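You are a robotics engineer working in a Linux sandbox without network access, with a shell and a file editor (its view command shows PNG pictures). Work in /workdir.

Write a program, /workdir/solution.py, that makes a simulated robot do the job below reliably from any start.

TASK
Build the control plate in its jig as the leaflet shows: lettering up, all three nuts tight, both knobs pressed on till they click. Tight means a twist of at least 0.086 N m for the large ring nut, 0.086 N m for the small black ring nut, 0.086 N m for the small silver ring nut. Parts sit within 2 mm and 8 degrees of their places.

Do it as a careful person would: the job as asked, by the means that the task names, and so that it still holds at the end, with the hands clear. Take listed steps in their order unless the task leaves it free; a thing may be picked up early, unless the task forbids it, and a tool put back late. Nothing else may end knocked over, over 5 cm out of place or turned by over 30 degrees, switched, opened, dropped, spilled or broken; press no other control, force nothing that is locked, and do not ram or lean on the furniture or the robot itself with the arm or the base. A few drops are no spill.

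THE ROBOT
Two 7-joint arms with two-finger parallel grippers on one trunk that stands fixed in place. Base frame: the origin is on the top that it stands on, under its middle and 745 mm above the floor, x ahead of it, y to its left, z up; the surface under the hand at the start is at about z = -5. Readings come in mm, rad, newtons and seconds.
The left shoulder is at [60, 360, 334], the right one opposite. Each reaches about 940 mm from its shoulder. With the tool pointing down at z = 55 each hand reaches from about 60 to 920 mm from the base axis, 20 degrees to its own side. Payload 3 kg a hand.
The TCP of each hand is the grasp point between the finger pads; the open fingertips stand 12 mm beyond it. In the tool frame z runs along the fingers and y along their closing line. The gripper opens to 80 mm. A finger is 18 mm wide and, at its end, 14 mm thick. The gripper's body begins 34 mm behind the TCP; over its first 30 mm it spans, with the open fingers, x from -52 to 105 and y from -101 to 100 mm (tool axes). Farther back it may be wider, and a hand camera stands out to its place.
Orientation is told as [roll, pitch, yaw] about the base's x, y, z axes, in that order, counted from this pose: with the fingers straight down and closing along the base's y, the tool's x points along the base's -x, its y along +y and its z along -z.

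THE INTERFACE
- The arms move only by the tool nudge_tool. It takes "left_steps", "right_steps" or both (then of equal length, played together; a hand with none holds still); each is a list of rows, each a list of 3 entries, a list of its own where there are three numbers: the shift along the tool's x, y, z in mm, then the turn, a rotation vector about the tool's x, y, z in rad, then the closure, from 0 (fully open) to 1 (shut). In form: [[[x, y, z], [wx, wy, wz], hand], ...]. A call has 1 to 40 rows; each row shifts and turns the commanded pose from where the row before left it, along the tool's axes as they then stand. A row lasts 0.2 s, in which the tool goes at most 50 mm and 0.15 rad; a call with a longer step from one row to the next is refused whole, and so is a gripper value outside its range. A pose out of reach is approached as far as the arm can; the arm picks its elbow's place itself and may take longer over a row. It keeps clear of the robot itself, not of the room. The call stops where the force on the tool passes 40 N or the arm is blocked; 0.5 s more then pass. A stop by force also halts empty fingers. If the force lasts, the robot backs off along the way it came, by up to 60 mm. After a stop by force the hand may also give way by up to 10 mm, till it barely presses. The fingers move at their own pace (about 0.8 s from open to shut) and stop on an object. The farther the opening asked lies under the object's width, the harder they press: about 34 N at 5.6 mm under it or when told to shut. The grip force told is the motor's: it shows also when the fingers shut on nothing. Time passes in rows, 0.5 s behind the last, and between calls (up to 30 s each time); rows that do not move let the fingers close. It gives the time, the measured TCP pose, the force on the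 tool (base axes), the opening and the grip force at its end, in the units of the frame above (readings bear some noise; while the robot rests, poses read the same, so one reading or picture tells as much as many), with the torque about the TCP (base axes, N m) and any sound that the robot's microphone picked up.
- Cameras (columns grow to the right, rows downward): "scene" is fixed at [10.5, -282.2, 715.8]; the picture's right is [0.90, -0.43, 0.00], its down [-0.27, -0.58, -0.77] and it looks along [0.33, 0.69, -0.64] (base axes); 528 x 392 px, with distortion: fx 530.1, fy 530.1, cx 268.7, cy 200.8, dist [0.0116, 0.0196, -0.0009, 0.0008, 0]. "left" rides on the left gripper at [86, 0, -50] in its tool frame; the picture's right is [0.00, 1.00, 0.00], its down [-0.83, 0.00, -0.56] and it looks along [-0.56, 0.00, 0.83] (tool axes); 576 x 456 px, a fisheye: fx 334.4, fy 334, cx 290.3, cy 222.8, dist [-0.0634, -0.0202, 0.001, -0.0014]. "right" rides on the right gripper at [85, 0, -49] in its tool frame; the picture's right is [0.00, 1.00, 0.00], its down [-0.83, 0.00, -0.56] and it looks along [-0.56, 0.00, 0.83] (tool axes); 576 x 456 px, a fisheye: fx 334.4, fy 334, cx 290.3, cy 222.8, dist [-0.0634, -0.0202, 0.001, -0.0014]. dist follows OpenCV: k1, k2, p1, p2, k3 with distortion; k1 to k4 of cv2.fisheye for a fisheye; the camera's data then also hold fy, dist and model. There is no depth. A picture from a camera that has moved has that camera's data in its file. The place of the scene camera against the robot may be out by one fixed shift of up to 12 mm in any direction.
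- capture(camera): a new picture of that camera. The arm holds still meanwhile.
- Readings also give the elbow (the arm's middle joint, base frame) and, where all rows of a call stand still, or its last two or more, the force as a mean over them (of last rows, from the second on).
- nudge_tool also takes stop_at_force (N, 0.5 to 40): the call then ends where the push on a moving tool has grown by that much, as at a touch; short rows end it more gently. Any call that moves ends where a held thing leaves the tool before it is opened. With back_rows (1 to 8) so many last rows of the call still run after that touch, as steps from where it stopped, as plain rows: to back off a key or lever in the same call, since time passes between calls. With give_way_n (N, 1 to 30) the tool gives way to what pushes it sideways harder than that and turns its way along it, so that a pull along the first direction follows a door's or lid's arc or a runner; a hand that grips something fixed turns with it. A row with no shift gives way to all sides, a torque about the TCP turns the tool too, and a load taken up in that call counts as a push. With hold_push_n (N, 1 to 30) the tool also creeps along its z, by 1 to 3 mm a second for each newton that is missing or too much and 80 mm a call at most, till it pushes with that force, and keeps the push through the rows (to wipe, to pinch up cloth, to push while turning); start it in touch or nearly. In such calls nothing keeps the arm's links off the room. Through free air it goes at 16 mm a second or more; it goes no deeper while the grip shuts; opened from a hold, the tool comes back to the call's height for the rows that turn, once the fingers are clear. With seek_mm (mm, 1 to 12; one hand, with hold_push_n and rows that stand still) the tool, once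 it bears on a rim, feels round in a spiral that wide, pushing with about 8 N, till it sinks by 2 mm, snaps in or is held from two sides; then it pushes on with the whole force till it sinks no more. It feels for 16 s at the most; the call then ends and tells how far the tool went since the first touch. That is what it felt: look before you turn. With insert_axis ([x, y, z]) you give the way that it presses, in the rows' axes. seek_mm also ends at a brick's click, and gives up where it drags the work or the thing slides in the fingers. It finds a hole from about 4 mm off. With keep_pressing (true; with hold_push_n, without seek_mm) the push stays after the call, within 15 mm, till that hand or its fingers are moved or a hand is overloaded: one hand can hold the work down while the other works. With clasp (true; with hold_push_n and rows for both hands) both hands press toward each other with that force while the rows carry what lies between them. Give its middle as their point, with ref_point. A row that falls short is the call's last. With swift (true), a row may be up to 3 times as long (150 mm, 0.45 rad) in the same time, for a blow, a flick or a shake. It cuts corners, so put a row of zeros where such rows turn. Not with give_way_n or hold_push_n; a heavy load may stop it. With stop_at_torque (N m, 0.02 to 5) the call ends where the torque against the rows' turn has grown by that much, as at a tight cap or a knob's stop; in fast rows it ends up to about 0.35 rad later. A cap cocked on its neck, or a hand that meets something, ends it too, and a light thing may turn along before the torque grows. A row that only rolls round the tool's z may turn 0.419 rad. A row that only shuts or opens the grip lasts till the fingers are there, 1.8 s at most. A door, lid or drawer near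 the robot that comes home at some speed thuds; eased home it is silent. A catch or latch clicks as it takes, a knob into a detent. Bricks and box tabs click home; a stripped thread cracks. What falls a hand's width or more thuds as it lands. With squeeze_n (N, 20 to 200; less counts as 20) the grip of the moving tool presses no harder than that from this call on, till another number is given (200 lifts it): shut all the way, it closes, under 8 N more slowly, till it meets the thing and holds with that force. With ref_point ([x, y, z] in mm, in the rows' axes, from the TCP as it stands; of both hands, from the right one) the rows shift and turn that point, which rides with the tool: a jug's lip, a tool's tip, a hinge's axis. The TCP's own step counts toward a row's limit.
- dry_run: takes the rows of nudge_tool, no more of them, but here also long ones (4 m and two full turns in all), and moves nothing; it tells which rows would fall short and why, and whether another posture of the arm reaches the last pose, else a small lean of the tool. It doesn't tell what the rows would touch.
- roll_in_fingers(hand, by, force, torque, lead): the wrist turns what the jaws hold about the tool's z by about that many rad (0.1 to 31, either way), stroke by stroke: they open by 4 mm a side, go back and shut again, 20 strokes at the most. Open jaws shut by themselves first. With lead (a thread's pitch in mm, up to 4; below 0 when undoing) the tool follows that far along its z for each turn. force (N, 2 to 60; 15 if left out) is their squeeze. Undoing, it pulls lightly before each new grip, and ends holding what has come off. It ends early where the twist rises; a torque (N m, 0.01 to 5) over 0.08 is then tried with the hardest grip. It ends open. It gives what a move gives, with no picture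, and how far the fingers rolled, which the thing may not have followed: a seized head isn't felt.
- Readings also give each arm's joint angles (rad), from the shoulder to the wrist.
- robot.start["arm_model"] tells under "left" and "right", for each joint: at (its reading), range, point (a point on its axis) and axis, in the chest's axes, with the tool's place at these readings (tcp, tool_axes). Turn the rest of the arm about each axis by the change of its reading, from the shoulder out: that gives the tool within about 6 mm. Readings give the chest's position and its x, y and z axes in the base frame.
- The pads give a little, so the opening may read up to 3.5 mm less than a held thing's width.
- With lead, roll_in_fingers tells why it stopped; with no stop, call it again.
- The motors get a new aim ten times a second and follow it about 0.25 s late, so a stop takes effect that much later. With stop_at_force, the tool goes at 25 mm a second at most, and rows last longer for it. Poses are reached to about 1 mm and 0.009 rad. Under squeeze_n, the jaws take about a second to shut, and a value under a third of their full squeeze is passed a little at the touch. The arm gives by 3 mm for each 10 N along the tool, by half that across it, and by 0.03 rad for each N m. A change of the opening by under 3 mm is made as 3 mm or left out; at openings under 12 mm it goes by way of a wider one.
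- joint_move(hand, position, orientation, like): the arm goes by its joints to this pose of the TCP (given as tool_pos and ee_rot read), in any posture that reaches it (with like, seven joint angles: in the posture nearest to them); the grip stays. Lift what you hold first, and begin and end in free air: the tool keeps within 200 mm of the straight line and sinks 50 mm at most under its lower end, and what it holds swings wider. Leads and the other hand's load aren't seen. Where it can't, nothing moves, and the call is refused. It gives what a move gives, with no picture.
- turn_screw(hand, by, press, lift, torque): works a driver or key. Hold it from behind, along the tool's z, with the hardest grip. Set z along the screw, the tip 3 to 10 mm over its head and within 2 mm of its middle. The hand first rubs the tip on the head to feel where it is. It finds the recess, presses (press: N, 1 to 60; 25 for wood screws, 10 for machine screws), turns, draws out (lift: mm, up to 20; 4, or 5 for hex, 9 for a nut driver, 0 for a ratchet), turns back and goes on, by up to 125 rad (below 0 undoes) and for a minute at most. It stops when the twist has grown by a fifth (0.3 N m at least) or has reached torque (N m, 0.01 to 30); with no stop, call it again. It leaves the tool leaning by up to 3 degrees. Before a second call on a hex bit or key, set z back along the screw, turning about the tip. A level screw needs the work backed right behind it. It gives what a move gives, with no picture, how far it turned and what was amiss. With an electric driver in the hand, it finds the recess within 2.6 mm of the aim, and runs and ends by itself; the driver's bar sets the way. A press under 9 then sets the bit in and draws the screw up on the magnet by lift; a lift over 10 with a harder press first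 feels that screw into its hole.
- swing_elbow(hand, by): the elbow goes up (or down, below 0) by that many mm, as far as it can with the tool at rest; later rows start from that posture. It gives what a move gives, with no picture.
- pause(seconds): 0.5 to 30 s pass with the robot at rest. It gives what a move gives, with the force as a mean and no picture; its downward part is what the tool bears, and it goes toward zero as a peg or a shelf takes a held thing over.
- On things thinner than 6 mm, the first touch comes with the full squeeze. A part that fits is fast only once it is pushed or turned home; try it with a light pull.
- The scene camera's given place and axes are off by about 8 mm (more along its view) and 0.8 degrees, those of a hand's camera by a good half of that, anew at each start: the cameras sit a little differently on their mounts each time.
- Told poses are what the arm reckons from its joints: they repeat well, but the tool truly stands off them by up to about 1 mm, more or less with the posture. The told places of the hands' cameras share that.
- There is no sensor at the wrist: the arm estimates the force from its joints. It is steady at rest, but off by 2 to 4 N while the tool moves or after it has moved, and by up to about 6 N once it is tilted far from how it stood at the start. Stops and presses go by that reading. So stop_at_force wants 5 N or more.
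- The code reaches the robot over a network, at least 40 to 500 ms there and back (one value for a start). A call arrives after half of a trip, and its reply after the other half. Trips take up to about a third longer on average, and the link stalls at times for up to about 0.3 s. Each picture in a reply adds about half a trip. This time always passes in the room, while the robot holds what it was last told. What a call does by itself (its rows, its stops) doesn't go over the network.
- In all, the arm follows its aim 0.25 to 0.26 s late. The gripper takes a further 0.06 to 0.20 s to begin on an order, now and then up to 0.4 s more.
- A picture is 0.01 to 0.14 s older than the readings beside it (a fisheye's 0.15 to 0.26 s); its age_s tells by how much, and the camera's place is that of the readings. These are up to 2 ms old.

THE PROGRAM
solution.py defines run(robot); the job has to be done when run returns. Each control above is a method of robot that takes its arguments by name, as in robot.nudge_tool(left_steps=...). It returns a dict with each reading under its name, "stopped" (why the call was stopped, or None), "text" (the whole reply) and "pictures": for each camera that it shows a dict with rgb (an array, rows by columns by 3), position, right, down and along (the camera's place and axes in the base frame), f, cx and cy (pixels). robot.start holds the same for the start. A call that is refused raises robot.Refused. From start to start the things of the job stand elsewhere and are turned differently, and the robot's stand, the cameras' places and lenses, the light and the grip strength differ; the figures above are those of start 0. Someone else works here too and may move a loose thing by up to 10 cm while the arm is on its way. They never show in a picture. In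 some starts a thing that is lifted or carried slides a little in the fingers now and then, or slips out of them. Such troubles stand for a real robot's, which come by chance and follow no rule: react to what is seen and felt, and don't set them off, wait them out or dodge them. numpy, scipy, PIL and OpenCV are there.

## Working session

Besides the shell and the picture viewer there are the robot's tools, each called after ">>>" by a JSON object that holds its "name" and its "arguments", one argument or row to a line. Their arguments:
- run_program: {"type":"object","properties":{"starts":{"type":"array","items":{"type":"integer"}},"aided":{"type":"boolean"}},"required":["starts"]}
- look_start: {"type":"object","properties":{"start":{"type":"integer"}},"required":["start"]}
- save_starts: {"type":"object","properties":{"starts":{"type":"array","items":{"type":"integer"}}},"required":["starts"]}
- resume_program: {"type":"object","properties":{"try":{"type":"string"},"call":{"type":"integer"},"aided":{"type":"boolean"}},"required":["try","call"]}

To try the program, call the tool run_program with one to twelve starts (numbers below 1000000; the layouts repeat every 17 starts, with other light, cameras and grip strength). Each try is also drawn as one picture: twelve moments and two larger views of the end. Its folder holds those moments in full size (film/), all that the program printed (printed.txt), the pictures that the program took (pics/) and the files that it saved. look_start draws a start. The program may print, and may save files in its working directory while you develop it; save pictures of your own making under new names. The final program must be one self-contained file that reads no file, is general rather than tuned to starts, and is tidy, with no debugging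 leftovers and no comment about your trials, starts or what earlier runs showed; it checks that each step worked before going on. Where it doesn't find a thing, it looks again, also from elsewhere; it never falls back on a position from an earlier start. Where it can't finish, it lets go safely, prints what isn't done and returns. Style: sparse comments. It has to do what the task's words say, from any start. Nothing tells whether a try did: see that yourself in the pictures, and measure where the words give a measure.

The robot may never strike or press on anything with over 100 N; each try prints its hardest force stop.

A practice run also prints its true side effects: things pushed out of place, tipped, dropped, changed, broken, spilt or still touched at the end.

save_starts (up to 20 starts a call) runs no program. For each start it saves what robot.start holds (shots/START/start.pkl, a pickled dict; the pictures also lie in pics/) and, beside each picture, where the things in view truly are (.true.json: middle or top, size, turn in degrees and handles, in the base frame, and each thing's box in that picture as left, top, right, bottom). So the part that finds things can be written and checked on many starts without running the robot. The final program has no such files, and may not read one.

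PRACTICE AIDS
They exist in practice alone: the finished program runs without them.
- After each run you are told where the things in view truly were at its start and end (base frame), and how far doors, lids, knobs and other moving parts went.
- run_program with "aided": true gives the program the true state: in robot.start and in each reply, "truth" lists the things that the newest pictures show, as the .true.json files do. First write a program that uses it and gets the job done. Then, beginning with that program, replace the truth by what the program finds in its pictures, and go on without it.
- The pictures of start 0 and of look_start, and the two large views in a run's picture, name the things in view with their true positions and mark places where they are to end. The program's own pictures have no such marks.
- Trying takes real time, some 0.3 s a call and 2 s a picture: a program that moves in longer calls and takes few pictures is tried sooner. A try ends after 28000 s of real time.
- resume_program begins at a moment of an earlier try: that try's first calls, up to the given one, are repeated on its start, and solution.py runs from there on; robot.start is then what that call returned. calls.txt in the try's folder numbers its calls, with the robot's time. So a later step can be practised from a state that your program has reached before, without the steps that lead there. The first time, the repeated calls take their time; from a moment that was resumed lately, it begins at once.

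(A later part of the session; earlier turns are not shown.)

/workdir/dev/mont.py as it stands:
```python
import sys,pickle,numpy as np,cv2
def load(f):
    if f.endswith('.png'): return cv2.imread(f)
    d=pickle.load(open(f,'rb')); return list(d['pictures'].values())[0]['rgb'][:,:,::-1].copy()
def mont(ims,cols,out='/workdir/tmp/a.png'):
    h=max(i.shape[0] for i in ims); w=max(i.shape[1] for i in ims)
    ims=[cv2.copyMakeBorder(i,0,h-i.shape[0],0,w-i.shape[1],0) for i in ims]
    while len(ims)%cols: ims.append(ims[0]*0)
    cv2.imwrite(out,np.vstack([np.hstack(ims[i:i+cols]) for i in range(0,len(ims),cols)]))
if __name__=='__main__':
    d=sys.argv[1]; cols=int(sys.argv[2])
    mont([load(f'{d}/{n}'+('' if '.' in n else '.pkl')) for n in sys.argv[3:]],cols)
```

```bash
cd /workdir && grep -a "passed\|over 40\|40 N" runs/034_start28/log.txt | cut -c1-420; cat runs/034_start28/printed.txt | tail -5; ls runs/034_start28 | grep -v pkl
```

```text
721 nudge_tool {'squeeze_n': 34, 'l': (2, [0, 0, 0], [0, 0, 0], 1.0)} ->t 1282.6 p [248.7, -26.4, 28.5] [-0.002, 0.0, 1.557] F [0.1, -0.5, -1.8] T -0.08 w 13.8 28.9 q [-0.96, -0.65, 2.27, 2.48, 1.19, 0.52, 1.84] stops so far: 1, the hardest at 40 N stopped in row 1 (left hand): the force on the tool passed its limit at 40 N (the readings are from after the stop); the commanded pose is now the measured one
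723 nudge_tool {'stop_at_force': 12, 'l': (4, [0.0, -0.0, -14.0], [0.0, 0.0, 0.0], 1.0)} ->t 1284.3 p [248.7, -26.4, 42.5] [-0.002, 0.0, 1.557] F [1.5, -0.7, -2.1] T -0.26 w 13.6 28.7 q [-0.92, -0.61, 2.22, 2.5, 1.14, 0.53, 1.88] stops so far: 1, the hardest at 40 N
724 joint_move {'position': [248.7, -26.4, 42.5], 'like': [-0.976, -0.57, 2.276, 2.507, 1.081, 0.482, 1.912], 'orientation': [-0.002, 0.0, 1.557]} ->t 1286.1 p [248.5, -26.5, 42.4] [-0.002, 0.0, 1.557] F [1.7, -0.7, -2.0] T -0.16 w 13.6 29.1 q [-0.93, -0.6, 2.23, 2.5, 1.13, 0.52, 1.89] stops so far: 1, the hardest at 40 N
726 nudge_tool {'stop_at_force': 12, 'l': (13, [-48.1, -11.2, -0.0], [-0.0, -0.0, 0.0], 1.0)} ->t 1289.6 p [261.2, 21.3, 42.0] [-0.002, 0.0, 1.557] F [2.1, -0.2, -1.7] T -0.04 w 13.6 28.9 q [-0.96, -0.54, 2.22, 2.6, 1.17, 0.46, 1.76] stops so far: 1, the hardest at 40 N
728 nudge_tool {'stop_at_force': 12, 'l': (13, [-48.1, -10.9, -7.2], [-0.0, -0.0, 0.0], 1.0)} ->t 1293.2 p [272.4, 69.2, 50.8] [-0.002, 0.0, 1.557] F [1.1, -0.9, -1.0] T -0.05 w 13.6 29.1 q [-0.95, -0.46, 2.15, 2.71, 1.19, 0.41, 1.66] stops so far: 1, the hardest at 40 N
729 joint_move {'position': [272.362, 69.265, 50.02], 'like': [-0.859, -0.543, 2.078, 2.7, 1.272, 0.49, 1.609], 'orientation': [-0.002, -0.0, 1.557]} ->t 1294.3 p [272.3, 69.2, 50.1] [-0.002, 0.0, 1.557] F [2.3, -0.9, -0.5] T -0.17 w 13.6 29.1 q [-0.84, -0.57, 2.06, 2.7, 1.29, 0.52, 1.6] stops so far: 1, the hardest at 40 N
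731 nudge_tool {'stop_at_force': 12, 'l': (17, [-48.1, -11.2, -41.4], [-0.0, -0.0, 0.0], 1.0)} ->t 1298.6 p [284.8, 116.9, 91.0] [-0.002, 0.0, 1.557] F [0.0, -0.2, -1.4] T -0.08 w 13.6 28.4 q [-0.57, -0.47, 1.68, 2.84, 1.12, 0.52, 1.62] stops so far: 1, the hardest at 40 N
733 nudge_tool {'stop_at_force': 12, 'l': (13, [-48.1, -10.9, -0.2], [-0.0, -0.0, 0.0], 1.0)} ->t 1302.2 p [295.3, 164.9, 90.5] [-0.002, 0.0, 1.557] F [0.6, -0.8, -2.0] T -0.04 w 13.6 28.8 q [-0.57, -0.43, 1.58, 2.92, 1.12, 0.48, 1.49] stops so far: 1, the hardest at 40 N
735 nudge_tool {'stop_at_force': 12, 'l': (2, [-0.0, -0.3, 7.7], [-0.0, -0.0, 0.0], 1.0)} ->t 1303.5 p [295.7, 164.8, 83.2] [-0.002, 0.0, 1.555] F [0.9, -0.6, -1.1] T -0.16 w 13.6 29.2 q [-0.65, -0.4, 1.66, 2.91, 1.14, 0.44, 1.47] stops so far: 1, the hardest at 40 N
736 joint_move {'position': [295.863, 164.93, 83.294], 'like': [-0.64, -0.491, 1.668, 2.896, 1.225, 0.521, 1.421], 'orientation': [-0.002, -0.0, 1.556]} ->t 1304.6 p [295.8, 165.0, 83.3] [-0.002, 0.0, 1.557] F [0.5, -0.6, -0.9] T -0.14 w 13.6 29.0 q [-0.64, -0.47, 1.67, 2.9, 1.21, 0.5, 1.43] stops so far: 1, the hardest at 40 N
739 nudge_tool {'stop_at_force': 12, 'l': (1, [0.2, 0.6, 1.0], [-0.0, -0.0, 0.001], 1.0)} ->t 1306.3 p [295.9, 165.0, 82.0] [-0.002, 0.0, 1.557] F [0.2, 0.0, -0.7] T -0.22 w 13.6 29.1 q [-0.65, -0.47, 1.68, 2.9, 1.21, 0.5, 1.43] stops so far: 1, the hardest at 40 N
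741 nudge_tool {'stop_at_force': 6, 'l': (4, [0.1, 0.3, 4.2], [-0.0, -0.0, 0.001], 1.0)} ->t 1308.0 p [295.3, 164.6, 78.6] [-0.002, 0.0, 1.557] F [0.1, -0.4, -0.4] T -0.12 w 13.6 28.8 q [-0.68, -0.46, 1.71, 2.89, 1.23, 0.48, 1.42] stops so far: 1, the hardest at 40 N
743 nudge_tool {'stop_at_force': 6, 'l': (4, [-0.1, 0.0, 3.7], [-0.0, -0.0, 0.001], 1.0)} ->t 1309.7 p [295.1, 164.8, 74.2] [-0.002, 0.0, 1.557] F [1.4, -0.6, -0.6] T -0.05 w 13.6 29.0 q [-0.73, -0.46, 1.76, 2.89, 1.25, 0.47, 1.4] stops so far: 1, the hardest at 40 N
745 nudge_tool {'stop_at_force': 6, 'l': (2, [0.0, -0.0, 2.4], [-0.0, -0.0, 0.001], 1.0)} ->t 1311.0 p [295.3, 164.9, 72.6] [-0.002, 0.0, 1.557] F [1.8, -0.5, -0.8] T -0.07 w 13.6 29.1 q [-0.74, -0.46, 1.78, 2.88, 1.25, 0.47, 1.4] stops so far: 1, the hardest at 40 N
747 nudge_tool {'stop_at_force': 6, 'l': (2, [0.0, 0.0, 2.2], [-0.0, -0.0, 0.001], 1.0)} ->t 1312.3 p [295.1, 164.8, 70.2] [-0.002, 0.0, 1.557] F [2.2, 0.0, -0.7] T -0.12 w 13.6 29.2 q [-0.76, -0.46, 1.8, 2.88, 1.27, 0.46, 1.38] stops so far: 1, the hardest at 40 N
749 nudge_tool {'stop_at_force': 6, 'l': (16, [0.0, -0.0, 19.1], [-0.0, -0.0, 0.001], 1.0)} ->t 1314.9 p [295.3, 164.6, 63.2] [-0.002, 0.0, 1.557] F [1.9, -0.1, -0.4] T -0.02 w 13.6 28.8 q [-0.83, -0.47, 1.88, 2.87, 1.31, 0.46, 1.35] stops so far: 1, the hardest at 40 N stopped in row 9 (left hand): the force on the tool changed by as much as was asked; the commanded pose now lies on the row's line, as far along as t
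751 nudge_tool {'hold_push_n': 4, 'ref_point': [0.806, -0.008, 0.0], 'l': (7, [0, 0, 0], [0.0, 0.0, 1.3], 1.0)} ->t 1317.2 p [295.9, 164.0, 63.0] [-0.003, 0.0, 0.255] F [1.4, 0.2, 6.6] T -0.05 w 13.6 29.3 q [-0.97, -0.31, 1.97, 2.88, 1.16, 0.31, 0.13] stops so far: 1, the hardest at 40 N
752 nudge_tool {'squeeze_n': 200, 'l': (2, [0, 0, 0], [0, 0, 0], 0.66)} ->t 1318.9 p [295.8, 164.1, 63.1] [-0.003, 0.0, 0.255] F [2.6, 0.6, 0.0] T -0.04 w 27.5 0.0 q [-0.97, -0.31, 1.97, 2.88, 1.16, 0.31, 0.13] stops so far: 1, the hardest at 40 N
754 nudge_tool {'stop_at_force': 12, 'l': (5, [0.0, 0.0, -20.0], [0.0, 0.0, 0.0], 0.66)} ->t 1320.8 p [294.8, 164.1, 82.4] [-0.003, 0.0, 0.255] F [1.5, 1.1, -0.6] T -0.08 w 27.5 0.0 q [-0.66, -0.3, 1.64, 2.92, 1.02, 0.36, 0.25] stops so far: 1, the hardest at 40 N
756 nudge_tool {'squeeze_n': 200, 'l': (2, [0, 0, 0], [0, 0, 0], 0.66)} ->t 1323.0 p [294.9, 164.1, 82.3] [-0.003, 0.0, 0.255] F [1.5, 1.1, -0.7] T -0.09 w 27.5 0.1 q [-0.66, -0.3, 1.64, 2.92, 1.02, 0.36, 0.25] stops so far: 1, the hardest at 40 N
757 joint_move {'position': [295.216, 164.099, 82.59], 'like': [-0.652, -0.423, 1.667, 2.904, 1.17, 0.461, 0.152], 'orientation': [-0.003, -0.0, 0.255]} ->t 1324.5 p [294.4, 164.1, 82.1] [-0.003, 0.0, 0.255] F [1.8, 1.6, -1.0] T -0.19 w 27.5 0.0 q [-0.66, -0.39, 1.67, 2.91, 1.14, 0.44, 0.17] stops so far: 1, the hardest at 40 N
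758 joint_move {'position': [295.216, 164.099, 82.59], 'like': [-0.637, -0.538, 1.677, 2.89, 1.27, 0.563, 0.095], 'orientation': [-0.003, -0.0, 0.255]} ->t 1325.6 p [294.6, 164.2, 82.1] [-0.003, 0.0, 0.257] F [1.4, 1.2, -1.2] T -0.1 w 27.5 0.2 q [-0.64, -0.51, 1.68, 2.89, 1.25, 0.53, 0.11] stops so far: 1, the hardest at 40 N
760 nudge_tool {'stop_at_force': 12, 'l': (2, [0.2, -0.2, -4.1], [-0.003, -0.0, -0.006], 0.66)} ->t 1326.9 p [294.3, 163.9, 86.5] [-0.002, 0.0, 0.264] F [1.0, 0.9, -1.5] T -0.17 w 27.5 0.2 q [-0.6, -0.52, 1.64, 2.9, 1.23, 0.55, 0.13] stops so far: 1, the hardest at 40 N
763 nudge_tool {'stop_at_force': 12, 'l': (1, [0.1, 0.1, -0.5], [-0.001, 0.0, 0.001], 0.66)} ->t 1328.6 p [294.4, 163.8, 86.5] [-0.002, 0.0, 0.264] F [1.2, 0.9, -1.4] T -0.17 w 27.5 0.0 q [-0.6, -0.52, 1.64, 2.9, 1.23, 0.55, 0.13] stops so far: 1, the hardest at 40 N
765 nudge_tool {'stop_at_force': 7, 'l': (19, [-0.1, 0.1, 21.8], [-0.001, 0.0, 0.001], 0.66)} ->t 1333.3 p [295.3, 163.3, 66.6] [-0.004, 0.0, 0.264] F [1.3, 1.1, -0.7] T 0.16 w 27.5 0.0 q [-0.78, -0.5, 1.83, 2.87, 1.33, 0.5, 0.06] stops so far: 1, the hardest at 40 N
767 nudge_tool {'stop_at_force': 12, 'l': (1, [0.2, 0.4, 0.6], [-0.002, 0.0, 0.001], 0.66)} ->t 1334.4 p [294.2, 164.2, 65.5] [-0.004, 0.0, 0.264] F [1.3, 1.3, -0.9] T 0.01 w 27.5 0.0 q [-0.79, -0.5, 1.84, 2.87, 1.33, 0.5, 0.05] stops so far: 1, the hardest at 40 N
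770 nudge_tool {'squeeze_n': 34, 'l': (2, [0, 0, 0], [0, 0, 0], 1.0)} ->t 1336.0 p [294.2, 164.1, 65.6] [-0.002, 0.0, 0.264] F [1.4, 0.9, -0.8] T 0.02 w 13.6 28.9 q [-0.79, -0.5, 1.84, 2.87, 1.33, 0.5, 0.05] stops so far: 1, the hardest at 40 N
771 nudge_tool {'hold_push_n': 4, 'ref_point': [0, 0, 0], 'l': (7, [0, 0, 0], [0.0, 0.0, 1.3], 1.0)} ->t 1338.2 p [294.8, 164.4, 65.2] [0.002, 0.002, -1.039] F [-0.3, -1.1, 6.0] T -0.06 w 13.6 28.8 q [-0.91, -0.32, 1.92, 2.89, 1.15, 0.33, -1.14] stops so far: 1, the hardest at 40 N
772 nudge_tool {'squeeze_n': 200, 'l': (2, [0, 0, 0], [0, 0, 0], 0.66)} ->t 1339.9 p [294.7, 164.4, 65.3] [0.003, 0.002, -1.039] F [1.0, -1.3, -1.0] T -0.08 w 27.5 0.0 q [-0.91, -0.32, 1.92, 2.89, 1.15, 0.33, -1.14] stops so far: 1, the hardest at 40 N
774 nudge_tool {'stop_at_force': 12, 'l': (11, [0.0, -0.4, 0.4], [0.003, -0.0, -1.301], 0.66)} ->t 1343.0 p [294.6, 163.7, 64.3] [0.0, 0.0, 0.267] F [1.5, 0.7, 0.6] T 0.0 w 27.5 0.1 q [-0.8, -0.5, 1.85, 2.86, 1.34, 0.49, 0.05] stops so far: 1, the hardest at 40 N
777 nudge_tool {'squeeze_n': 34, 'l': (2, [0, 0, 0], [0, 0, 0], 1.0)} ->t 1344.7 p [294.5, 163.7, 64.3] [0.0, 0.0, 0.264] F [1.6, 0.3, 0.7] T 0.01 w 13.8 28.7 q [-0.8, -0.5, 1.85, 2.86, 1.34, 0.49, 0.05] stops so far: 1, the hardest at 40 N
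778 nudge_tool {'hold_push_n': 4, 'ref_point': [0, 0, 0], 'l': (7, [0, 0, 0], [0.0, 0.0, 1.3], 1.0)} ->t 1346.8 p [295.0, 164.0, 64.1] [0.0, 0.004, -1.042] F [-0.5, -0.6, 6.0] T -0.15 w 13.8 29.0 q [-0.93, -0.33, 1.94, 2.88, 1.17, 0.34, -1.16] stops so far: 1, the hardest at 40 N
779 nudge_tool {'squeeze_n': 200, 'l': (2, [0, 0, 0], [0, 0, 0], 0.66)} ->t 1348.6 p [295.0, 164.1, 64.1] [0.0, 0.002, -1.04] F [1.1, 0.0, -0.2] T -0.16 w 27.7 0.0 q [-0.93, -0.33, 1.94, 2.89, 1.17, 0.34, -1.16] stops so far: 1, the hardest at 40 N
781 nudge_tool {'stop_at_force': 12, 'l': (11, [0.4, -0.2, -0.6], [0.002, -0.003, -1.303], 0.66)} ->t 1351.7 p [295.0, 163.8, 65.0] [-0.002, -0.004, 0.267] F [1.1, 0.1, -1.6] T -0.23 w 27.7 0.0 q [-0.8, -0.5, 1.85, 2.87, 1.34, 0.49, 0.05] stops so far: 1, the hardest at 40 N
784 nudge_tool {'squeeze_n': 34, 'l': (2, [0, 0, 0], [0, 0, 0], 1.0)} ->t 1353.7 p [294.9, 163.8, 64.9] [-0.002, -0.001, 0.264] F [1.1, 0.0, -1.7] T -0.22 w 13.8 29.2 q [-0.8, -0.5, 1.85, 2.87, 1.34, 0.49, 0.05] stops so far: 1, the hardest at 40 N
785 nudge_tool {'hold_push_n': 4, 'ref_point': [0, 0, 0], 'l': (7, [0, 0, 0], [0.0, 0.0, 1.3], 1.0)} ->t 1355.8 p [295.2, 164.2, 64.6] [0.0, -0.003, -1.037] F [-0.9, -2.3, 5.2] T -0.02 w 13.8 29.3 q [-0.92, -0.33, 1.93, 2.89, 1.18, 0.33, -1.17] stops so far: 1, the hardest at 40 N
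786 nudge_tool {'squeeze_n': 200, 'l': (2, [0, 0, 0], [0, 0, 0], 0.66)} ->t 1357.5 p [295.1, 164.3, 64.7] [0.0, -0.005, -1.035] F [0.8, -1.6, -1.5] T -0.02 w 27.7 0.0 q [-0.92, -0.33, 1.93, 2.89, 1.18, 0.33, -1.17] stops so far: 1, the hardest at 40 N
788 nudge_tool {'stop_at_force': 12, 'l': (10, [0.4, -0.5, 0.1], [-0.002, 0.003, -1.298], 0.66)} ->t 1360.4 p [293.9, 163.6, 63.3] [0.004, 0.002, 0.265] F [0.3, -0.2, -1.9] T -0.13 w 27.7 0.2 q [-0.8, -0.51, 1.86, 2.86, 1.34, 0.5, 0.05] stops so far: 1, the hardest at 40 N
791 roll_in_fingers {'by': 1.3, 'force': 15, 'torque': 0.12, 'lead': 0.75} ->t 1368.4 p [294.3, 165.1, 63.1] [-0.002, 0.0, -1.039] F [0.8, -0.6, -2.4] T -0.11 w 24.0 0.0 q [-0.94, -0.33, 1.95, 2.89, 1.18, 0.33, -1.17] stops so far: 1, the hardest at 40 N fingers rolled: 1.292 strokes: 2
793 nudge_tool {'stop_at_force': 12, 'l': (11, [-0.6, -0.8, -1.3], [-0.002, -0.001, -1.301], 0.7)} ->t 1371.5 p [294.6, 162.9, 64.4] [0.0, 0.002, 0.265] F [1.5, -0.9, -0.8] T -0.23 w 24.0 0.1 q [-0.8, -0.5, 1.85, 2.86, 1.33, 0.5, 0.05] stops so far: 1, the hardest at 40 N
796 roll_in_fingers {'by': 1.3, 'force': 15, 'torque': 0.12, 'lead': 0.75} ->t 1379.2 p [294.8, 164.2, 64.3] [0.002, 0.002, -1.038] F [1.1, -0.1, -2.1] T 0.01 w 22.9 0.1 q [-0.95, -0.3, 1.95, 2.89, 1.14, 0.31, -1.13] stops so far: 1, the hardest at 40 N fingers rolled: 1.292 strokes: 2
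798 nudge_tool {'stop_at_force': 12, 'l': (10, [0.2, -0.3, 0.1], [0.003, -0.0, -1.3], 0.71)} ->t 1382.1 p [294.4, 163.7, 64.0] [-0.007, 0.004, 0.268] F [0.4, -0.3, -3.8] T -0.11 w 22.9 0.0 q [-0.81, -0.48, 1.86, 2.87, 1.33, 0.48, 0.05] stops so far: 1, the hardest at 40 N
801 roll_in_fingers {'by': 1.3, 'force': 15, 'torque': 0.12, 'lead': 0.75} ->t 1389.9 p [295.0, 163.9, 63.8] [-0.002, 0.0, -1.039] F [0.9, 0.0, -1.4] T -0.06 w 22.9 0.0 q [-0.96, -0.31, 1.96, 2.89, 1.15, 0.31, -1.15] stops so far: 1, the hardest at 40 N fingers rolled: 1.292 strokes: 2
803 nudge_tool {'stop_at_force': 12, 'l': (11, [0.4, -0.1, -0.2], [-0.002, -0.001, -1.301], 0.71)} ->t 1393.0 p [295.0, 163.3, 63.9] [-0.003, -0.005, 0.263] F [0.9, -0.1, -0.9] T 0.05 w 22.9 0.0 q [-0.81, -0.48, 1.87, 2.86, 1.33, 0.47, 0.05] stops so far: 1, the hardest at 40 N
806 roll_in_fingers {'by': 1.3, 'force': 15, 'torque': 0.12, 'lead': 0.75} ->t 1400.7 p [295.0, 163.5, 63.7] [-0.002, -0.002, -1.032] F [1.7, -0.6, -0.6] T -0.22 w 24.0 0.0 q [-0.96, -0.31, 1.96, 2.89, 1.15, 0.31, -1.14] stops so far: 1, the hardest at 40 N fingers rolled: 1.292 strokes: 2
808 nudge_tool {'stop_at_force': 12, 'l': (10, [0.6, 0.2, -0.2], [-0.003, 0.0, -1.294], 0.7)} ->t 1403.6 p [294.4, 163.9, 63.8] [0.002, -0.002, 0.258] F [0.5, -0.3, -1.9] T -0.2 w 24.0 0.1 q [-0.81, -0.48, 1.86, 2.87, 1.32, 0.48, 0.06] stops so far: 1, the hardest at 40 N
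811 roll_in_fingers {'by': 1.3, 'force': 15, 'torque': 0.12, 'lead': 0.75} ->t 1411.6 p [294.7, 164.4, 63.7] [0.002, 0.0, -1.04] F [2.1, -0.3, -0.9] T -0.11 w 22.9 0.0 q [-0.96, -0.3, 1.96, 2.89, 1.14, 0.31, -1.14] stops so far: 1, the hardest at 40 N fingers rolled: 1.292 strokes: 2
813 nudge_tool {'stop_at_force': 12, 'l': (11, [-0.0, -0.4, -0.0], [0.002, 0.001, -1.302], 0.71)} ->t 1414.7 p [294.5, 164.2, 63.8] [-0.003, 0.0, 0.26] F [1.0, 0.1, -0.1] T -0.06 w 22.9 0.0 q [-0.82, -0.48, 1.86, 2.87, 1.33, 0.47, 0.05] stops so far: 1, the hardest at 40 N
816 roll_in_fingers {'by': 1.3, 'force': 15, 'torque': 0.12, 'lead': 0.75} ->t 1422.7 p [294.9, 164.2, 63.5] [0.004, 0.003, -1.044] F [2.1, 1.1, -0.5] T -0.06 w 22.9 0.1 q [-0.95, -0.31, 1.96, 2.89, 1.14, 0.31, -1.14] stops so far: 1, the hardest at 40 N fingers rolled: 1.292 strokes: 2
818 nudge_tool {'stop_at_force': 12, 'l': (11, [0.2, -0.3, -0.1], [0.005, 0.0, -1.306], 0.71)} ->t 1425.8 p [294.8, 164.1, 63.7] [-0.007, 0.002, 0.267] F [2.6, 0.0, -0.4] T -0.04 w 22.9 0.0 q [-0.82, -0.48, 1.86, 2.87, 1.33, 0.47, 0.05] stops so far: 1, the hardest at 40 N
821 roll_in_fingers {'by': 1.3, 'force': 15, 'torque': 0.12, 'lead': 0.75} ->t 1433.5 p [294.8, 164.4, 63.5] [0.0, -0.003, -1.039] F [0.2, -1.5, -1.9] T -0.17 w 22.9 0.2 q [-0.96, -0.3, 1.96, 2.89, 1.16, 0.31, -1.16] stops so far: 1, the hardest at 40 N fingers rolled: 1.292 strokes: 2
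823 nudge_tool {'stop_at_force': 12, 'l': (11, [0.1, -0.5, 0.1], [-0.002, 0.003, -1.301], 0.71)} ->t 1436.7 p [294.6, 164.1, 63.7] [-0.002, 0.0, 0.267] F [1.2, -1.8, -1.8] T -0.04 w 22.9 0.0 q [-0.81, -0.48, 1.86, 2.87, 1.33, 0.48, 0.06] stops so far: 1, the hardest at 40 N
826 roll_in_fingers {'by': 1.3, 'force': 15, 'torque': 0.12, 'lead': 0.75} ->t 1444.4 p [295.0, 164.2, 63.7] [-0.009, 0.002, -1.037] F [-0.4, -0.8, -1.1] T -0.08 w 22.7 0.1 q [-0.96, -0.3, 1.96, 2.89, 1.14, 0.32, -1.14] stops so far: 1, the hardest at 40 N fingers rolled: 1.292 strokes: 2
828 nudge_tool {'stop_at_force': 12, 'l': (10, [0.3, -0.4, -1.3], [-0.006, -0.008, -1.299], 0.72)} ->t 1447.3 p [294.8, 163.8, 64.8] [-0.002, -0.001, 0.268] F [0.5, -0.1, -0.7] T 0.01 w 22.7 0.0 q [-0.8, -0.48, 1.85, 2.87, 1.32, 0.48, 0.06] stops so far: 1, the hardest at 40 N
< truncated lines 55-117 >
...227, 0.568, -1.24], 'orientation': [-0.003, 0.0, -1.061]} ->t 1727.8 p [305.9, 173.3, 87.3] [-0.002, 0.0, -1.061] F [0.4, -1.9, -3.2] T 0.0 w 18.7 29.0 q [-0.66, -0.48, 1.63, 2.9, 1.18, 0.52, -1.21] stops so far: 1, the hardest at 40 N
972 nudge_tool {'stop_at_force': 12, 'l': (12, [42.3, 12.9, -0.3], [-0.001, 0.0, 0.0], 1.0)} ->t 1731.1 p [297.1, 216.8, 87.1] [-0.002, 0.0, -1.063] F [1.2, -1.0, -1.8] T -0.12 w 18.7 28.8 q [-0.59, -0.46, 1.51, 2.99, 1.22, 0.49, -1.32] stops so far: 1, the hardest at 40 N
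973 joint_move {'position': [296.737, 216.823, 87.432], 'like': [-0.603, -0.576, 1.555, 2.977, 1.309, 0.601, -1.371], 'orientation': [-0.002, 0.0, -1.062]} ->t 1732.1 p [297.0, 217.0, 87.1] [-0.002, 0.0, -1.061] F [0.6, -0.8, -2.0] T -0.1 w 18.7 28.7 q [-0.6, -0.52, 1.54, 2.98, 1.27, 0.55, -1.35] stops so far: 1, the hardest at 40 N
976 nudge_tool {'stop_at_force': 12, 'l': (1, [0.4, -1.5, 2.5], [-0.0, 0.0, 0.004], 1.0)} ->t 1733.8 p [295.6, 216.8, 85.0] [-0.002, 0.0, -1.061] F [0.9, -0.6, -1.8] T -0.02 w 18.7 29.3 q [-0.61, -0.52, 1.56, 2.98, 1.28, 0.54, -1.36] stops so far: 1, the hardest at 40 N
978 nudge_tool {'stop_at_force': 6, 'l': (3, [-0.0, -0.1, 2.8], [-0.0, 0.0, 0.002], 1.0)} ->t 1735.3 p [295.4, 216.7, 82.2] [-0.002, 0.0, -1.07] F [0.7, -0.7, -1.5] T -0.26 w 18.7 29.4 q [-0.64, -0.51, 1.59, 2.98, 1.3, 0.54, -1.38] stops so far: 1, the hardest at 40 N
980 nudge_tool {'stop_at_force': 6, 'l': (2, [-0.0, -0.0, 2.0], [-0.0, 0.0, -0.002], 1.0)} ->t 1736.6 p [295.4, 216.5, 80.1] [-0.003, 0.0, -1.07] F [0.6, -0.8, -1.6] T -0.1 w 18.7 28.9 q [-0.66, -0.51, 1.61, 2.97, 1.31, 0.53, -1.39] stops so far: 1, the hardest at 40 N
982 nudge_tool {'stop_at_force': 6, 'l': (16, [0.0, 0.0, 19.0], [-0.0, 0.0, -0.002], 1.0)} ->t 1739.8 p [295.9, 216.2, 69.9] [-0.004, 0.0, -1.061] F [1.3, -0.5, 0.0] T 0.02 w 18.9 29.1 q [-0.76, -0.48, 1.72, 2.96, 1.36, 0.49, -1.42] stops so far: 1, the hardest at 40 N stopped in row 12 (left hand): the force on the tool changed by as much as was asked; the commanded pose now lies on the row's line, as far along as t
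983 nudge_tool {'squeeze_n': 200, 'l': (2, [0, 0, 0], [0, 0, 0], 0.59)} ->t 1741.3 p [295.9, 216.2, 69.9] [-0.004, 0.0, -1.061] F [1.5, -0.2, -2.5] T 0.01 w 32.8 0.1 q [-0.76, -0.48, 1.72, 2.96, 1.36, 0.49, -1.42] stops so far: 1, the hardest at 40 N
985 nudge_tool {'stop_at_force': 12, 'l': (6, [-0.0, 0.0, -23.0], [0.0, 0.0, 0.0], 0.59)} ->t 1743.4 p [295.5, 216.5, 92.7] [-0.004, 0.0, -1.061] F [1.9, 0.6, 0.1] T -0.09 w 32.8 0.1 q [-0.55, -0.55, 1.49, 2.99, 1.25, 0.58, -1.33] stops so far: 1, the hardest at 40 N
987 nudge_tool {'squeeze_n': 200, 'l': (2, [0, 0, 0], [0, 0, 0], 1.0)} ->t 1746.1 p [295.5, 216.5, 92.6] [-0.004, 0.0, -1.061] F [1.9, 0.7, 0.1] T -0.09 w 0.0 23.0 q [-0.55, -0.55, 1.49, 2.99, 1.25, 0.58, -1.33] stops so far: 1, the hardest at 40 N
988 joint_move {'position': [295.673, 216.408, 92.732], 'like': [-0.566, -0.658, 1.531, 2.98, 1.33, 0.685, -1.371], 'orientation': [-0.004, 0.0, -1.061]} ->t 1747.4 p [295.5, 216.5, 92.5] [-0.002, 0.002, -1.061] F [1.5, 0.7, 0.2] T -0.16 w 0.0 22.2 q [-0.56, -0.6, 1.51, 2.99, 1.29, 0.62, -1.35] stops so far: 1, the hardest at 40 N
990 nudge_tool {'stop_at_force': 12, 'l': (4, [-0.5, -0.1, -13.7], [-0.003, -0.001, -0.014], 1.0)} ->t 1749.1 p [296.2, 215.6, 106.3] [-0.003, 0.0, -1.052] F [1.1, -0.3, -0.1] T -0.03 w 0.0 23.1 q [-0.47, -0.65, 1.41, 3.0, 1.23, 0.69, -1.3] stops so far: 1, the hardest at 40 N
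991 joint_move {'position': [295.978, 215.837, 106.314], 'like': [-0.496, -0.745, 1.457, 2.991, 1.301, 0.775, -1.33], 'orientation': [-0.001, 0.0, -1.049]} ->t 1750.2 p [295.8, 215.6, 106.7] [-0.003, 0.0, -1.051] F [1.0, -0.5, -0.4] T -0.02 w 0.0 22.2 q [-0.5, -0.81, 1.48, 2.99, 1.34, 0.83, -1.35] stops so far: 1, the hardest at 40 N
994 nudge_tool {'stop_at_force': 12, 'l': (3, [0.6, 0.2, 11.9], [-0.002, -0.0, -0.003], 1.0)} ->t 1752.3 p [296.4, 216.6, 94.5] [-0.003, 0.0, -1.051] F [0.9, -0.2, -0.3] T 0.04 w 0.0 23.6 q [-0.57, -0.77, 1.55, 2.98, 1.38, 0.79, -1.38] stops so far: 1, the hardest at 40 N
996 nudge_tool {'stop_at_force': 7, 'l': (12, [0.0, -0.3, 14.0], [-0.001, -0.0, -0.002], 1.0)} ->t 1755.1 p [296.1, 215.9, 84.8] [0.002, 0.002, -1.044] F [0.4, 1.6, 0.2] T -0.15 w 0.0 23.0 q [-0.62, -0.75, 1.62, 2.96, 1.42, 0.76, -1.4] stops so far: 1, the hardest at 40 N stopped in row 10 (left hand): the force on the tool changed by as much as was asked; the commanded pose now lies on the row's line, as far along a
997 nudge_tool {'hold_push_n': 20, 'l': (8, [0, 0, 0], [0, 0, 0], 1.0)} ->t 1757.4 p [296.6, 215.7, 83.3] [0.002, 0.002, -1.044] F [-3.4, -0.6, 22.3] T -0.02 w 0.0 22.6 q [-0.63, -0.74, 1.63, 2.96, 1.43, 0.75, -1.4] heard: snap stops so far: 1, the hardest at 40 N
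998 nudge_tool {'l': (3, [0.0, 0.0, -12.0], [0.0, 0.0, 0.0], 1.0)} ->t 1758.7 p [295.4, 216.8, 89.6] [0.002, 0.002, -1.044] F [0.9, 1.0, -0.4] T -0.01 w 0.0 22.5 q [-0.59, -0.75, 1.58, 2.97, 1.4, 0.76, -1.38] stops so far: 1, the hardest at 40 N
1000 nudge_tool {'stop_at_force': 12, 'l': (5, [-0.6, 0.1, -17.0], [0.002, -0.002, 0.003], 1.0)} ->t 1760.6 p [296.0, 216.1, 106.4] [0.002, 0.004, -1.046] F [0.7, 0.2, -1.4] T 0.06 w 0.0 22.2 q [-0.5, -0.78, 1.48, 2.99, 1.32, 0.81, -1.33] stops so far: 1, the hardest at 40 N
1001 joint_move {'position': [373.634, 101.13, 111.293], 'like': [-0.876, -0.581, 1.774, 2.642, 0.965, 0.598, -0.33], 'orientation': [0.075, -0.043, -0.394]} ->t 1767.9 p [373.6, 100.9, 111.2] [0.073, -0.044, -0.393] F [1.2, -0.4, -1.1] T -0.06 w 0.0 22.6 q [-0.88, -0.56, 1.78, 2.64, 0.94, 0.58, -0.32] stops so far: 1, the hardest at 40 N
1002 joint_move {'position': [333.706, -9.921, 101.047], 'like': [-1.023, -0.483, 2.059, 2.474, 0.828, 0.591, 0.078], 'orientation': [0.0, -0.0, -0.275]} ->t 1769.3 p [333.8, -9.7, 100.8] [0.002, -0.002, -0.276] F [0.2, 0.9, -1.3] T -0.12 w 0.0 22.9 q [-1.01, -0.5, 2.05, 2.47, 0.84, 0.6, 0.07] stops so far: 1, the hardest at 40 N
1003 nudge_tool {'squeeze_n': 200, 'l': (2, [0, 0, 0], [0, 0, 0], 0.59)} ->t 1771.2 p [333.8, -9.7, 100.7] [0.0, -0.002, -0.278] F [0.2, 0.8, -1.4] T -0.08 w 32.0 0.0 q [-1.01, -0.5, 2.05, 2.47, 0.85, 0.6, 0.06] stops so far: 1, the hardest at 40 N
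1005 nudge_tool {'stop_at_force': 12, 'l': (12, [0.1, -0.2, 46.8], [0.0, 0.001, -0.002], 0.59)} ->t 1774.5 p [333.6, -9.8, 54.2] [0.0, 0.0, -0.269] F [1.5, -1.3, -0.3] T -0.04 w 32.0 0.1 q [-1.16, -0.6, 2.24, 2.43, 1.02, 0.55, -0.04] stops so far: 1, the hardest at 40 N
1006 joint_move {'position': [333.664, -9.873, 54.108], 'like': [-1.28, -0.524, 2.346, 2.445, 0.895, 0.477, 0.029], 'orientation': [0.0, -0.0, -0.272]} ->t 1775.5 p [333.6, -9.6, 54.3] [0.002, 0.0, -0.269] F [1.0, -1.2, -0.4] T -0.09 w 32.0 0.0 q [-1.24, -0.55, 2.31, 2.44, 0.93, 0.5, 0.01] stops so far: 1, the hardest at 40 N
1009 nudge_tool {'stop_at_force': 7, 'l': (19, [-0.2, -0.7, 22.6], [0.001, -0.0, 0.004], 0.59)} ->t 1780.6 p [333.6, -9.8, 31.4] [0.0, 0.0, -0.278] F [1.0, -1.7, -0.8] T -0.05 w 32.0 0.0 q [-1.3, -0.6, 2.39, 2.41, 1.01, 0.48, -0.06] stops so far: 1, the hardest at 40 N
1010 nudge_tool {'squeeze_n': 34, 'l': (2, [0, 0, 0], [0, 0, 0], 1.0)} ->t 1782.3 p [333.6, -9.9, 31.5] [0.0, 0.0, -0.278] F [1.1, -2.4, -0.9] T -0.06 w 18.7 28.7 q [-1.3, -0.6, 2.39, 2.41, 1.01, 0.48, -0.06] stops so far: 1, the hardest at 40 N
1012 nudge_tool {'stop_at_force': 12, 'l': (4, [-0.0, 0.0, -14.0], [0.0, 0.0, 0.0], 1.0)} ->t 1784.0 p [334.0, -9.9, 45.6] [0.0, 0.0, -0.278] F [0.4, -2.4, -2.7] T -0.03 w 18.7 28.8 q [-1.26, -0.57, 2.34, 2.43, 0.97, 0.49, -0.02] stops so far: 1, the hardest at 40 N
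1014 nudge_tool {'stop_at_force': 12, 'l': (2, [-0.0, 0.0, -7.0], [0.0, 0.0, 0.0], 1.0)} ->t 1786.2 p [333.7, -10.3, 52.5] [0.0, 0.0, -0.279] F [0.4, -2.0, -2.6] T -0.16 w 18.7 28.9 q [-1.24, -0.56, 2.31, 2.44, 0.94, 0.5, -0.01] stops so far: 1, the hardest at 40 N
1016 nudge_tool {'stop_at_force': 12, 'l': (12, [22.0, 41.1, -0.0], [0.0, 0.0, -0.0], 1.0)} ->t 1789.5 p [324.1, 35.5, 51.9] [0.0, 0.0, -0.278] F [1.7, -1.1, -1.7] T 0.01 w 18.7 28.7 q [-1.24, -0.47, 2.31, 2.57, 0.97, 0.42, -0.08] stops so far: 1, the hardest at 40 N
1018 nudge_tool {'stop_at_force': 12, 'l': (13, [21.2, 39.3, -21.3], [0.0, 0.0, -0.0], 1.0)} ->t 1793.1 p [315.0, 79.0, 73.1] [0.0, 0.0, -0.278] F [2.5, -0.4, -1.9] T -0.04 w 18.7 28.7 q [-1.11, -0.33, 2.13, 2.72, 0.86, 0.37, -0.06] stops so far: 1, the hardest at 40 N
1019 joint_move {'position': [314.63, 79.036, 73.36], 'like': [-1.039, -0.373, 2.074, 2.706, 0.939, 0.407, -0.11], 'orientation': [-0.0, 0.0, -0.278]} ->t 1794.2 p [314.5, 78.5, 73.0] [0.0, 0.0, -0.279] F [1.9, -0.7, -2.4] T -0.1 w 18.7 29.1 q [-1.03, -0.39, 2.07, 2.7, 0.96, 0.42, -0.12] stops so far: 1, the hardest at 40 N
1020 joint_move {'position': [314.63, 79.036, 73.36], 'like': [-0.95, -0.453, 2.002, 2.69, 1.052, 0.476, -0.184], 'orientation': [-0.0, 0.0, -0.278]} ->t 1795.3 p [314.5, 79.0, 73.8] [0.0, 0.0, -0.278] F [1.6, 0.0, -2.1] T -0.04 w 18.7 29.4 q [-0.94, -0.46, 2.0, 2.69, 1.06, 0.48, -0.18] stops so far: 1, the hardest at 40 N
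1022 nudge_tool {'stop_at_force': 12, 'l': (12, [21.3, 39.4, -14.0], [0.0, 0.0, -0.0], 1.0)} ->t 1798.5 p [304.6, 123.3, 87.7] [0.002, 0.0, -0.279] F [0.7, -0.2, -1.8] T -0.15 w 18.7 28.8 q [-0.73, -0.36, 1.74, 2.83, 0.98, 0.43, -0.19] stops so far: 1, the hardest at 40 N
1023 joint_move {'position': [304.768, 122.955, 87.6], 'like': [-0.708, -0.455, 1.74, 2.81, 1.096, 0.508, -0.266], 'orientation': [0.001, 0.0, -0.278]} ->t 1799.6 p [304.5, 123.3, 87.6] [0.002, 0.0, -0.278] F [0.6, -0.7, -0.8] T -0.1 w 18.7 28.8 q [-0.71, -0.43, 1.74, 2.82, 1.06, 0.48, -0.24] stops so far: 1, the hardest at 40 N
1025 nudge_tool {'stop_at_force': 12, 'l': (11, [20.0, 37.5, 0.1], [0.001, 0.0, -0.0], 1.0)} ->t 1802.7 p [295.9, 164.4, 87.2] [0.002, 0.0, -0.278] F [1.6, -0.3, -1.5] T -0.03 w 18.7 28.6 q [-0.6, -0.39, 1.6, 2.92, 1.1, 0.44, -0.33] stops so far: 1, the hardest at 40 N
1026 joint_move {'position': [295.814, 164.545, 87.4], 'like': [-0.604, -0.499, 1.628, 2.901, 1.204, 0.537, -0.397], 'orientation': [0.001, 0.0, -0.278]} ->t 1803.7 p [295.4, 164.8, 87.3] [0.002, 0.0, -0.278] F [2.1, 0.1, -1.3] T 0.02 w 18.7 29.4 q [-0.6, -0.45, 1.62, 2.91, 1.16, 0.5, -0.37] stops so far: 1, the hardest at 40 N
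1029 nudge_tool {'stop_at_force': 12, 'l': (1, [1.0, -1.1, 2.6], [0.001, 0.0, 0.003], 1.0)} ->t 1805.3 p [294.6, 163.4, 84.9] [0.0, 0.0, -0.278] F [2.3, 0.4, -1.4] T -0.19 w 18.7 28.9 q [-0.62, -0.44, 1.65, 2.9, 1.17, 0.48, -0.37] stops so far: 1, the hardest at 40 N
1031 nudge_tool {'stop_at_force': 6, 'l': (3, [0.1, 0.2, 2.8], [0.0, 0.0, 0.001], 1.0)} ->t 1806.8 p [294.6, 163.6, 82.1] [0.002, 0.0, -0.278] F [1.3, 0.5, -1.8] T -0.09 w 18.7 29.2 q [-0.65, -0.44, 1.67, 2.9, 1.18, 0.47, -0.38] stops so far: 1, the hardest at 40 N
1033 nudge_tool {'stop_at_force': 6, 'l': (2, [0.1, 0.1, 2.0], [0.001, 0.0, 0.001], 1.0)} ->t 1808.1 p [294.5, 163.9, 80.3] [0.002, 0.0, -0.278] F [1.3, 0.6, -1.9] T 0.01 w 18.7 29.3 q [-0.67, -0.43, 1.69, 2.9, 1.18, 0.47, -0.39] stops so far: 1, the hardest at 40 N
1035 nudge_tool {'stop_at_force': 6, 'l': (16, [0.1, -0.0, 19.1], [0.001, 0.0, 0.001], 1.0)} ->t 1811.1 p [294.8, 163.6, 69.6] [0.002, 0.0, -0.278] F [0.9, -0.1, -1.3] T -0.01 w 18.7 29.2 q [-0.79, -0.43, 1.82, 2.88, 1.24, 0.44, -0.43] stops so far: 1, the hardest at 40 N stopped in row 11 (left hand): the force on the tool changed by as much as was asked; the commanded pose now lies on the row's line, as far along a
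1036 nudge_tool {'squeeze_n': 200, 'l': (2, [0, 0, 0], [0, 0, 0], 0.59)} ->t 1812.5 p [293.9, 164.3, 69.4] [0.002, 0.0, -0.286] F [0.6, -0.1, -2.2] T 0.02 w 32.6 0.1 q [-0.79, -0.42, 1.82, 2.88, 1.24, 0.43, -0.44] stops so far: 1, the hardest at 40 N
1038 nudge_tool {'stop_at_force': 12, 'l': (6, [0.0, -0.0, -23.0], [0.0, 0.0, 0.0], 0.59)} ->t 1814.7 p [294.1, 164.4, 92.0] [0.002, 0.0, -0.286] F [1.5, 0.0, -0.8] T -0.13 w 32.6 0.0 q [-0.55, -0.46, 1.56, 2.92, 1.14, 0.51, -0.36] stops so far: 1, the hardest at 40 N
1040 nudge_tool {'squeeze_n': 200, 'l': (2, [0, 0, 0], [0, 0, 0], 1.0)} ->t 1817.4 p [294.2, 164.2, 91.9] [0.002, 0.0, -0.286] F [1.6, 0.0, -0.7] T -0.13 w 0.0 22.7 q [-0.55, -0.46, 1.57, 2.92, 1.14, 0.51, -0.36] stops so far: 1, the hardest at 40 N
1042 nudge_tool {'stop_at_force': 12, 'l': (2, [0.0, 0.0, -7.0], [0.0, 0.0, 0.0], 1.0)} ->t 1819.0 p [294.0, 163.8, 99.3] [0.002, 0.0, -0.285] F [0.5, 0.0, -1.3] T -0.13 w 0.0 22.4 q [-0.49, -0.49, 1.5, 2.92, 1.12, 0.55, -0.34] stops so far: 1, the hardest at 40 N
1044 nudge_tool {'stop_at_force': 12, 'l': (3, [-0.6, 0.2, -8.0], [0.002, 0.0, -0.023], 1.0)} ->t 1820.5 p [295.3, 164.3, 106.8] [0.002, 0.0, -0.263] F [1.5, 0.0, -0.9] T -0.06 w 0.0 22.5 q [-0.44, -0.52, 1.44, 2.92, 1.1, 0.59, -0.31] stops so far: 1, the hardest at 40 N
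1047 nudge_tool {'stop_at_force': 12, 'l': (3, [0.5, -0.3, 11.9], [0.001, 0.0, -0.0], 1.0)} ->t 1822.5 p [294.3, 163.4, 95.5] [0.0, 0.0, -0.263] F [1.8, 0.1, -0.9] T 0.02 w 0.0 22.9 q [-0.52, -0.47, 1.53, 2.92, 1.13, 0.52, -0.32] stops so far: 1, the hardest at 40 N
1049 nudge_tool {'stop_at_force': 7, 'l': (12, [0.0, 0.2, 14.1], [0.0, 0.0, -0.0], 1.0)} ->t 1825.6 p [295.0, 163.4, 84.7] [0.0, 0.0, -0.263] F [1.2, 0.7, -0.3] T -0.19 w 0.0 22.7 q [-0.63, -0.42, 1.64, 2.91, 1.15, 0.47, -0.35] stops so far: 1, the hardest at 40 N stopped in row 11 (left hand): the force on the tool changed by as much as was asked; the commanded pose now lies on the row's line, as far along as the to
1050 nudge_tool {'hold_push_n': 20, 'l': (8, [0, 0, 0], [0, 0, 0], 1.0)} ->t 1826.7 p [295.1, 163.9, 83.6] [0.0, -0.002, -0.263] F [1.5, 3.3, -0.3] T 0.02 w 0.6 0.4 q [-0.64, -0.42, 1.66, 2.91, 1.15, 0.46, -0.35] heard: snap stops so far: 2, the hardest at 40 N stopped in row 3 (left hand): the force on the tool passed its limit at 40 N (the readings are from after the stop); the commanded pose is now the measured on
1051 nudge_tool {'l': (3, [-0.0, 0.0, -12.0], [0.0, 0.0, 0.0], 1.0)} ->t 1828.0 p [294.8, 163.4, 95.4] [0.0, -0.002, -0.263] F [1.3, 0.5, -2.1] T -0.01 w 0.0 0.1 q [-0.52, -0.46, 1.53, 2.92, 1.12, 0.51, -0.32] stops so far: 2, the hardest at 40 N
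1053 nudge_tool {'stop_at_force': 12, 'l': (3, [0.5, 0.4, -11.8], [-0.0, 0.002, -0.001], 1.0)} ->t 1829.5 p [294.1, 164.0, 107.5] [0.0, -0.002, -0.263] F [0.1, 0.4, -2.5] T -0.14 w 0.0 0.0 q [-0.43, -0.51, 1.43, 2.93, 1.1, 0.58, -0.3] stops so far: 2, the hardest at 40 N
1054 joint_move {'position': [400.0, 330.0, 340.0], 'like': [-0.526, -0.283, 0.549, 2.276, 0.125, 1.712, -0.061], 'orientation': [0.0, 0.6, 0.0]} ->t 1832.3 p [400.0, 330.6, 340.2] [-0.002, 0.599, 0.0] F [-0.3, -0.5, -2.1] T -0.13 w 0.0 0.0 q [-0.5, -0.28, 0.52, 2.28, 0.12, 1.71, -0.06] stops so far: 2, the hardest at 40 N
[1055] real 2098 s
calls.txt
film
film.png
log.txt
pics
printed.txt
solution.py
```

```bash
cd /workdir && ls runs/034_start39/film | head -20; python3 - <<'E'
import cv2,glob
import sys; sys.path.insert(0,'dev')
from mont import mont
fs=sorted(glob.glob('runs/034_start39/film/*'))
mont([cv2.resize(cv2.imread(f),(640,480)) for f in (fs[0],fs[1],'shots/39/pics/000_scene.png','shots/39/pics/000_right.png')],2)
E
```

```text
00_0s.png
01_66s.png
02_170s.png
03_289s.png
04_589s.png
05_904s.png
06_1300s.png
07_1627s.png
08_2257s.png
09_2795s.png
10_3631s.png
11_3989s.png
```

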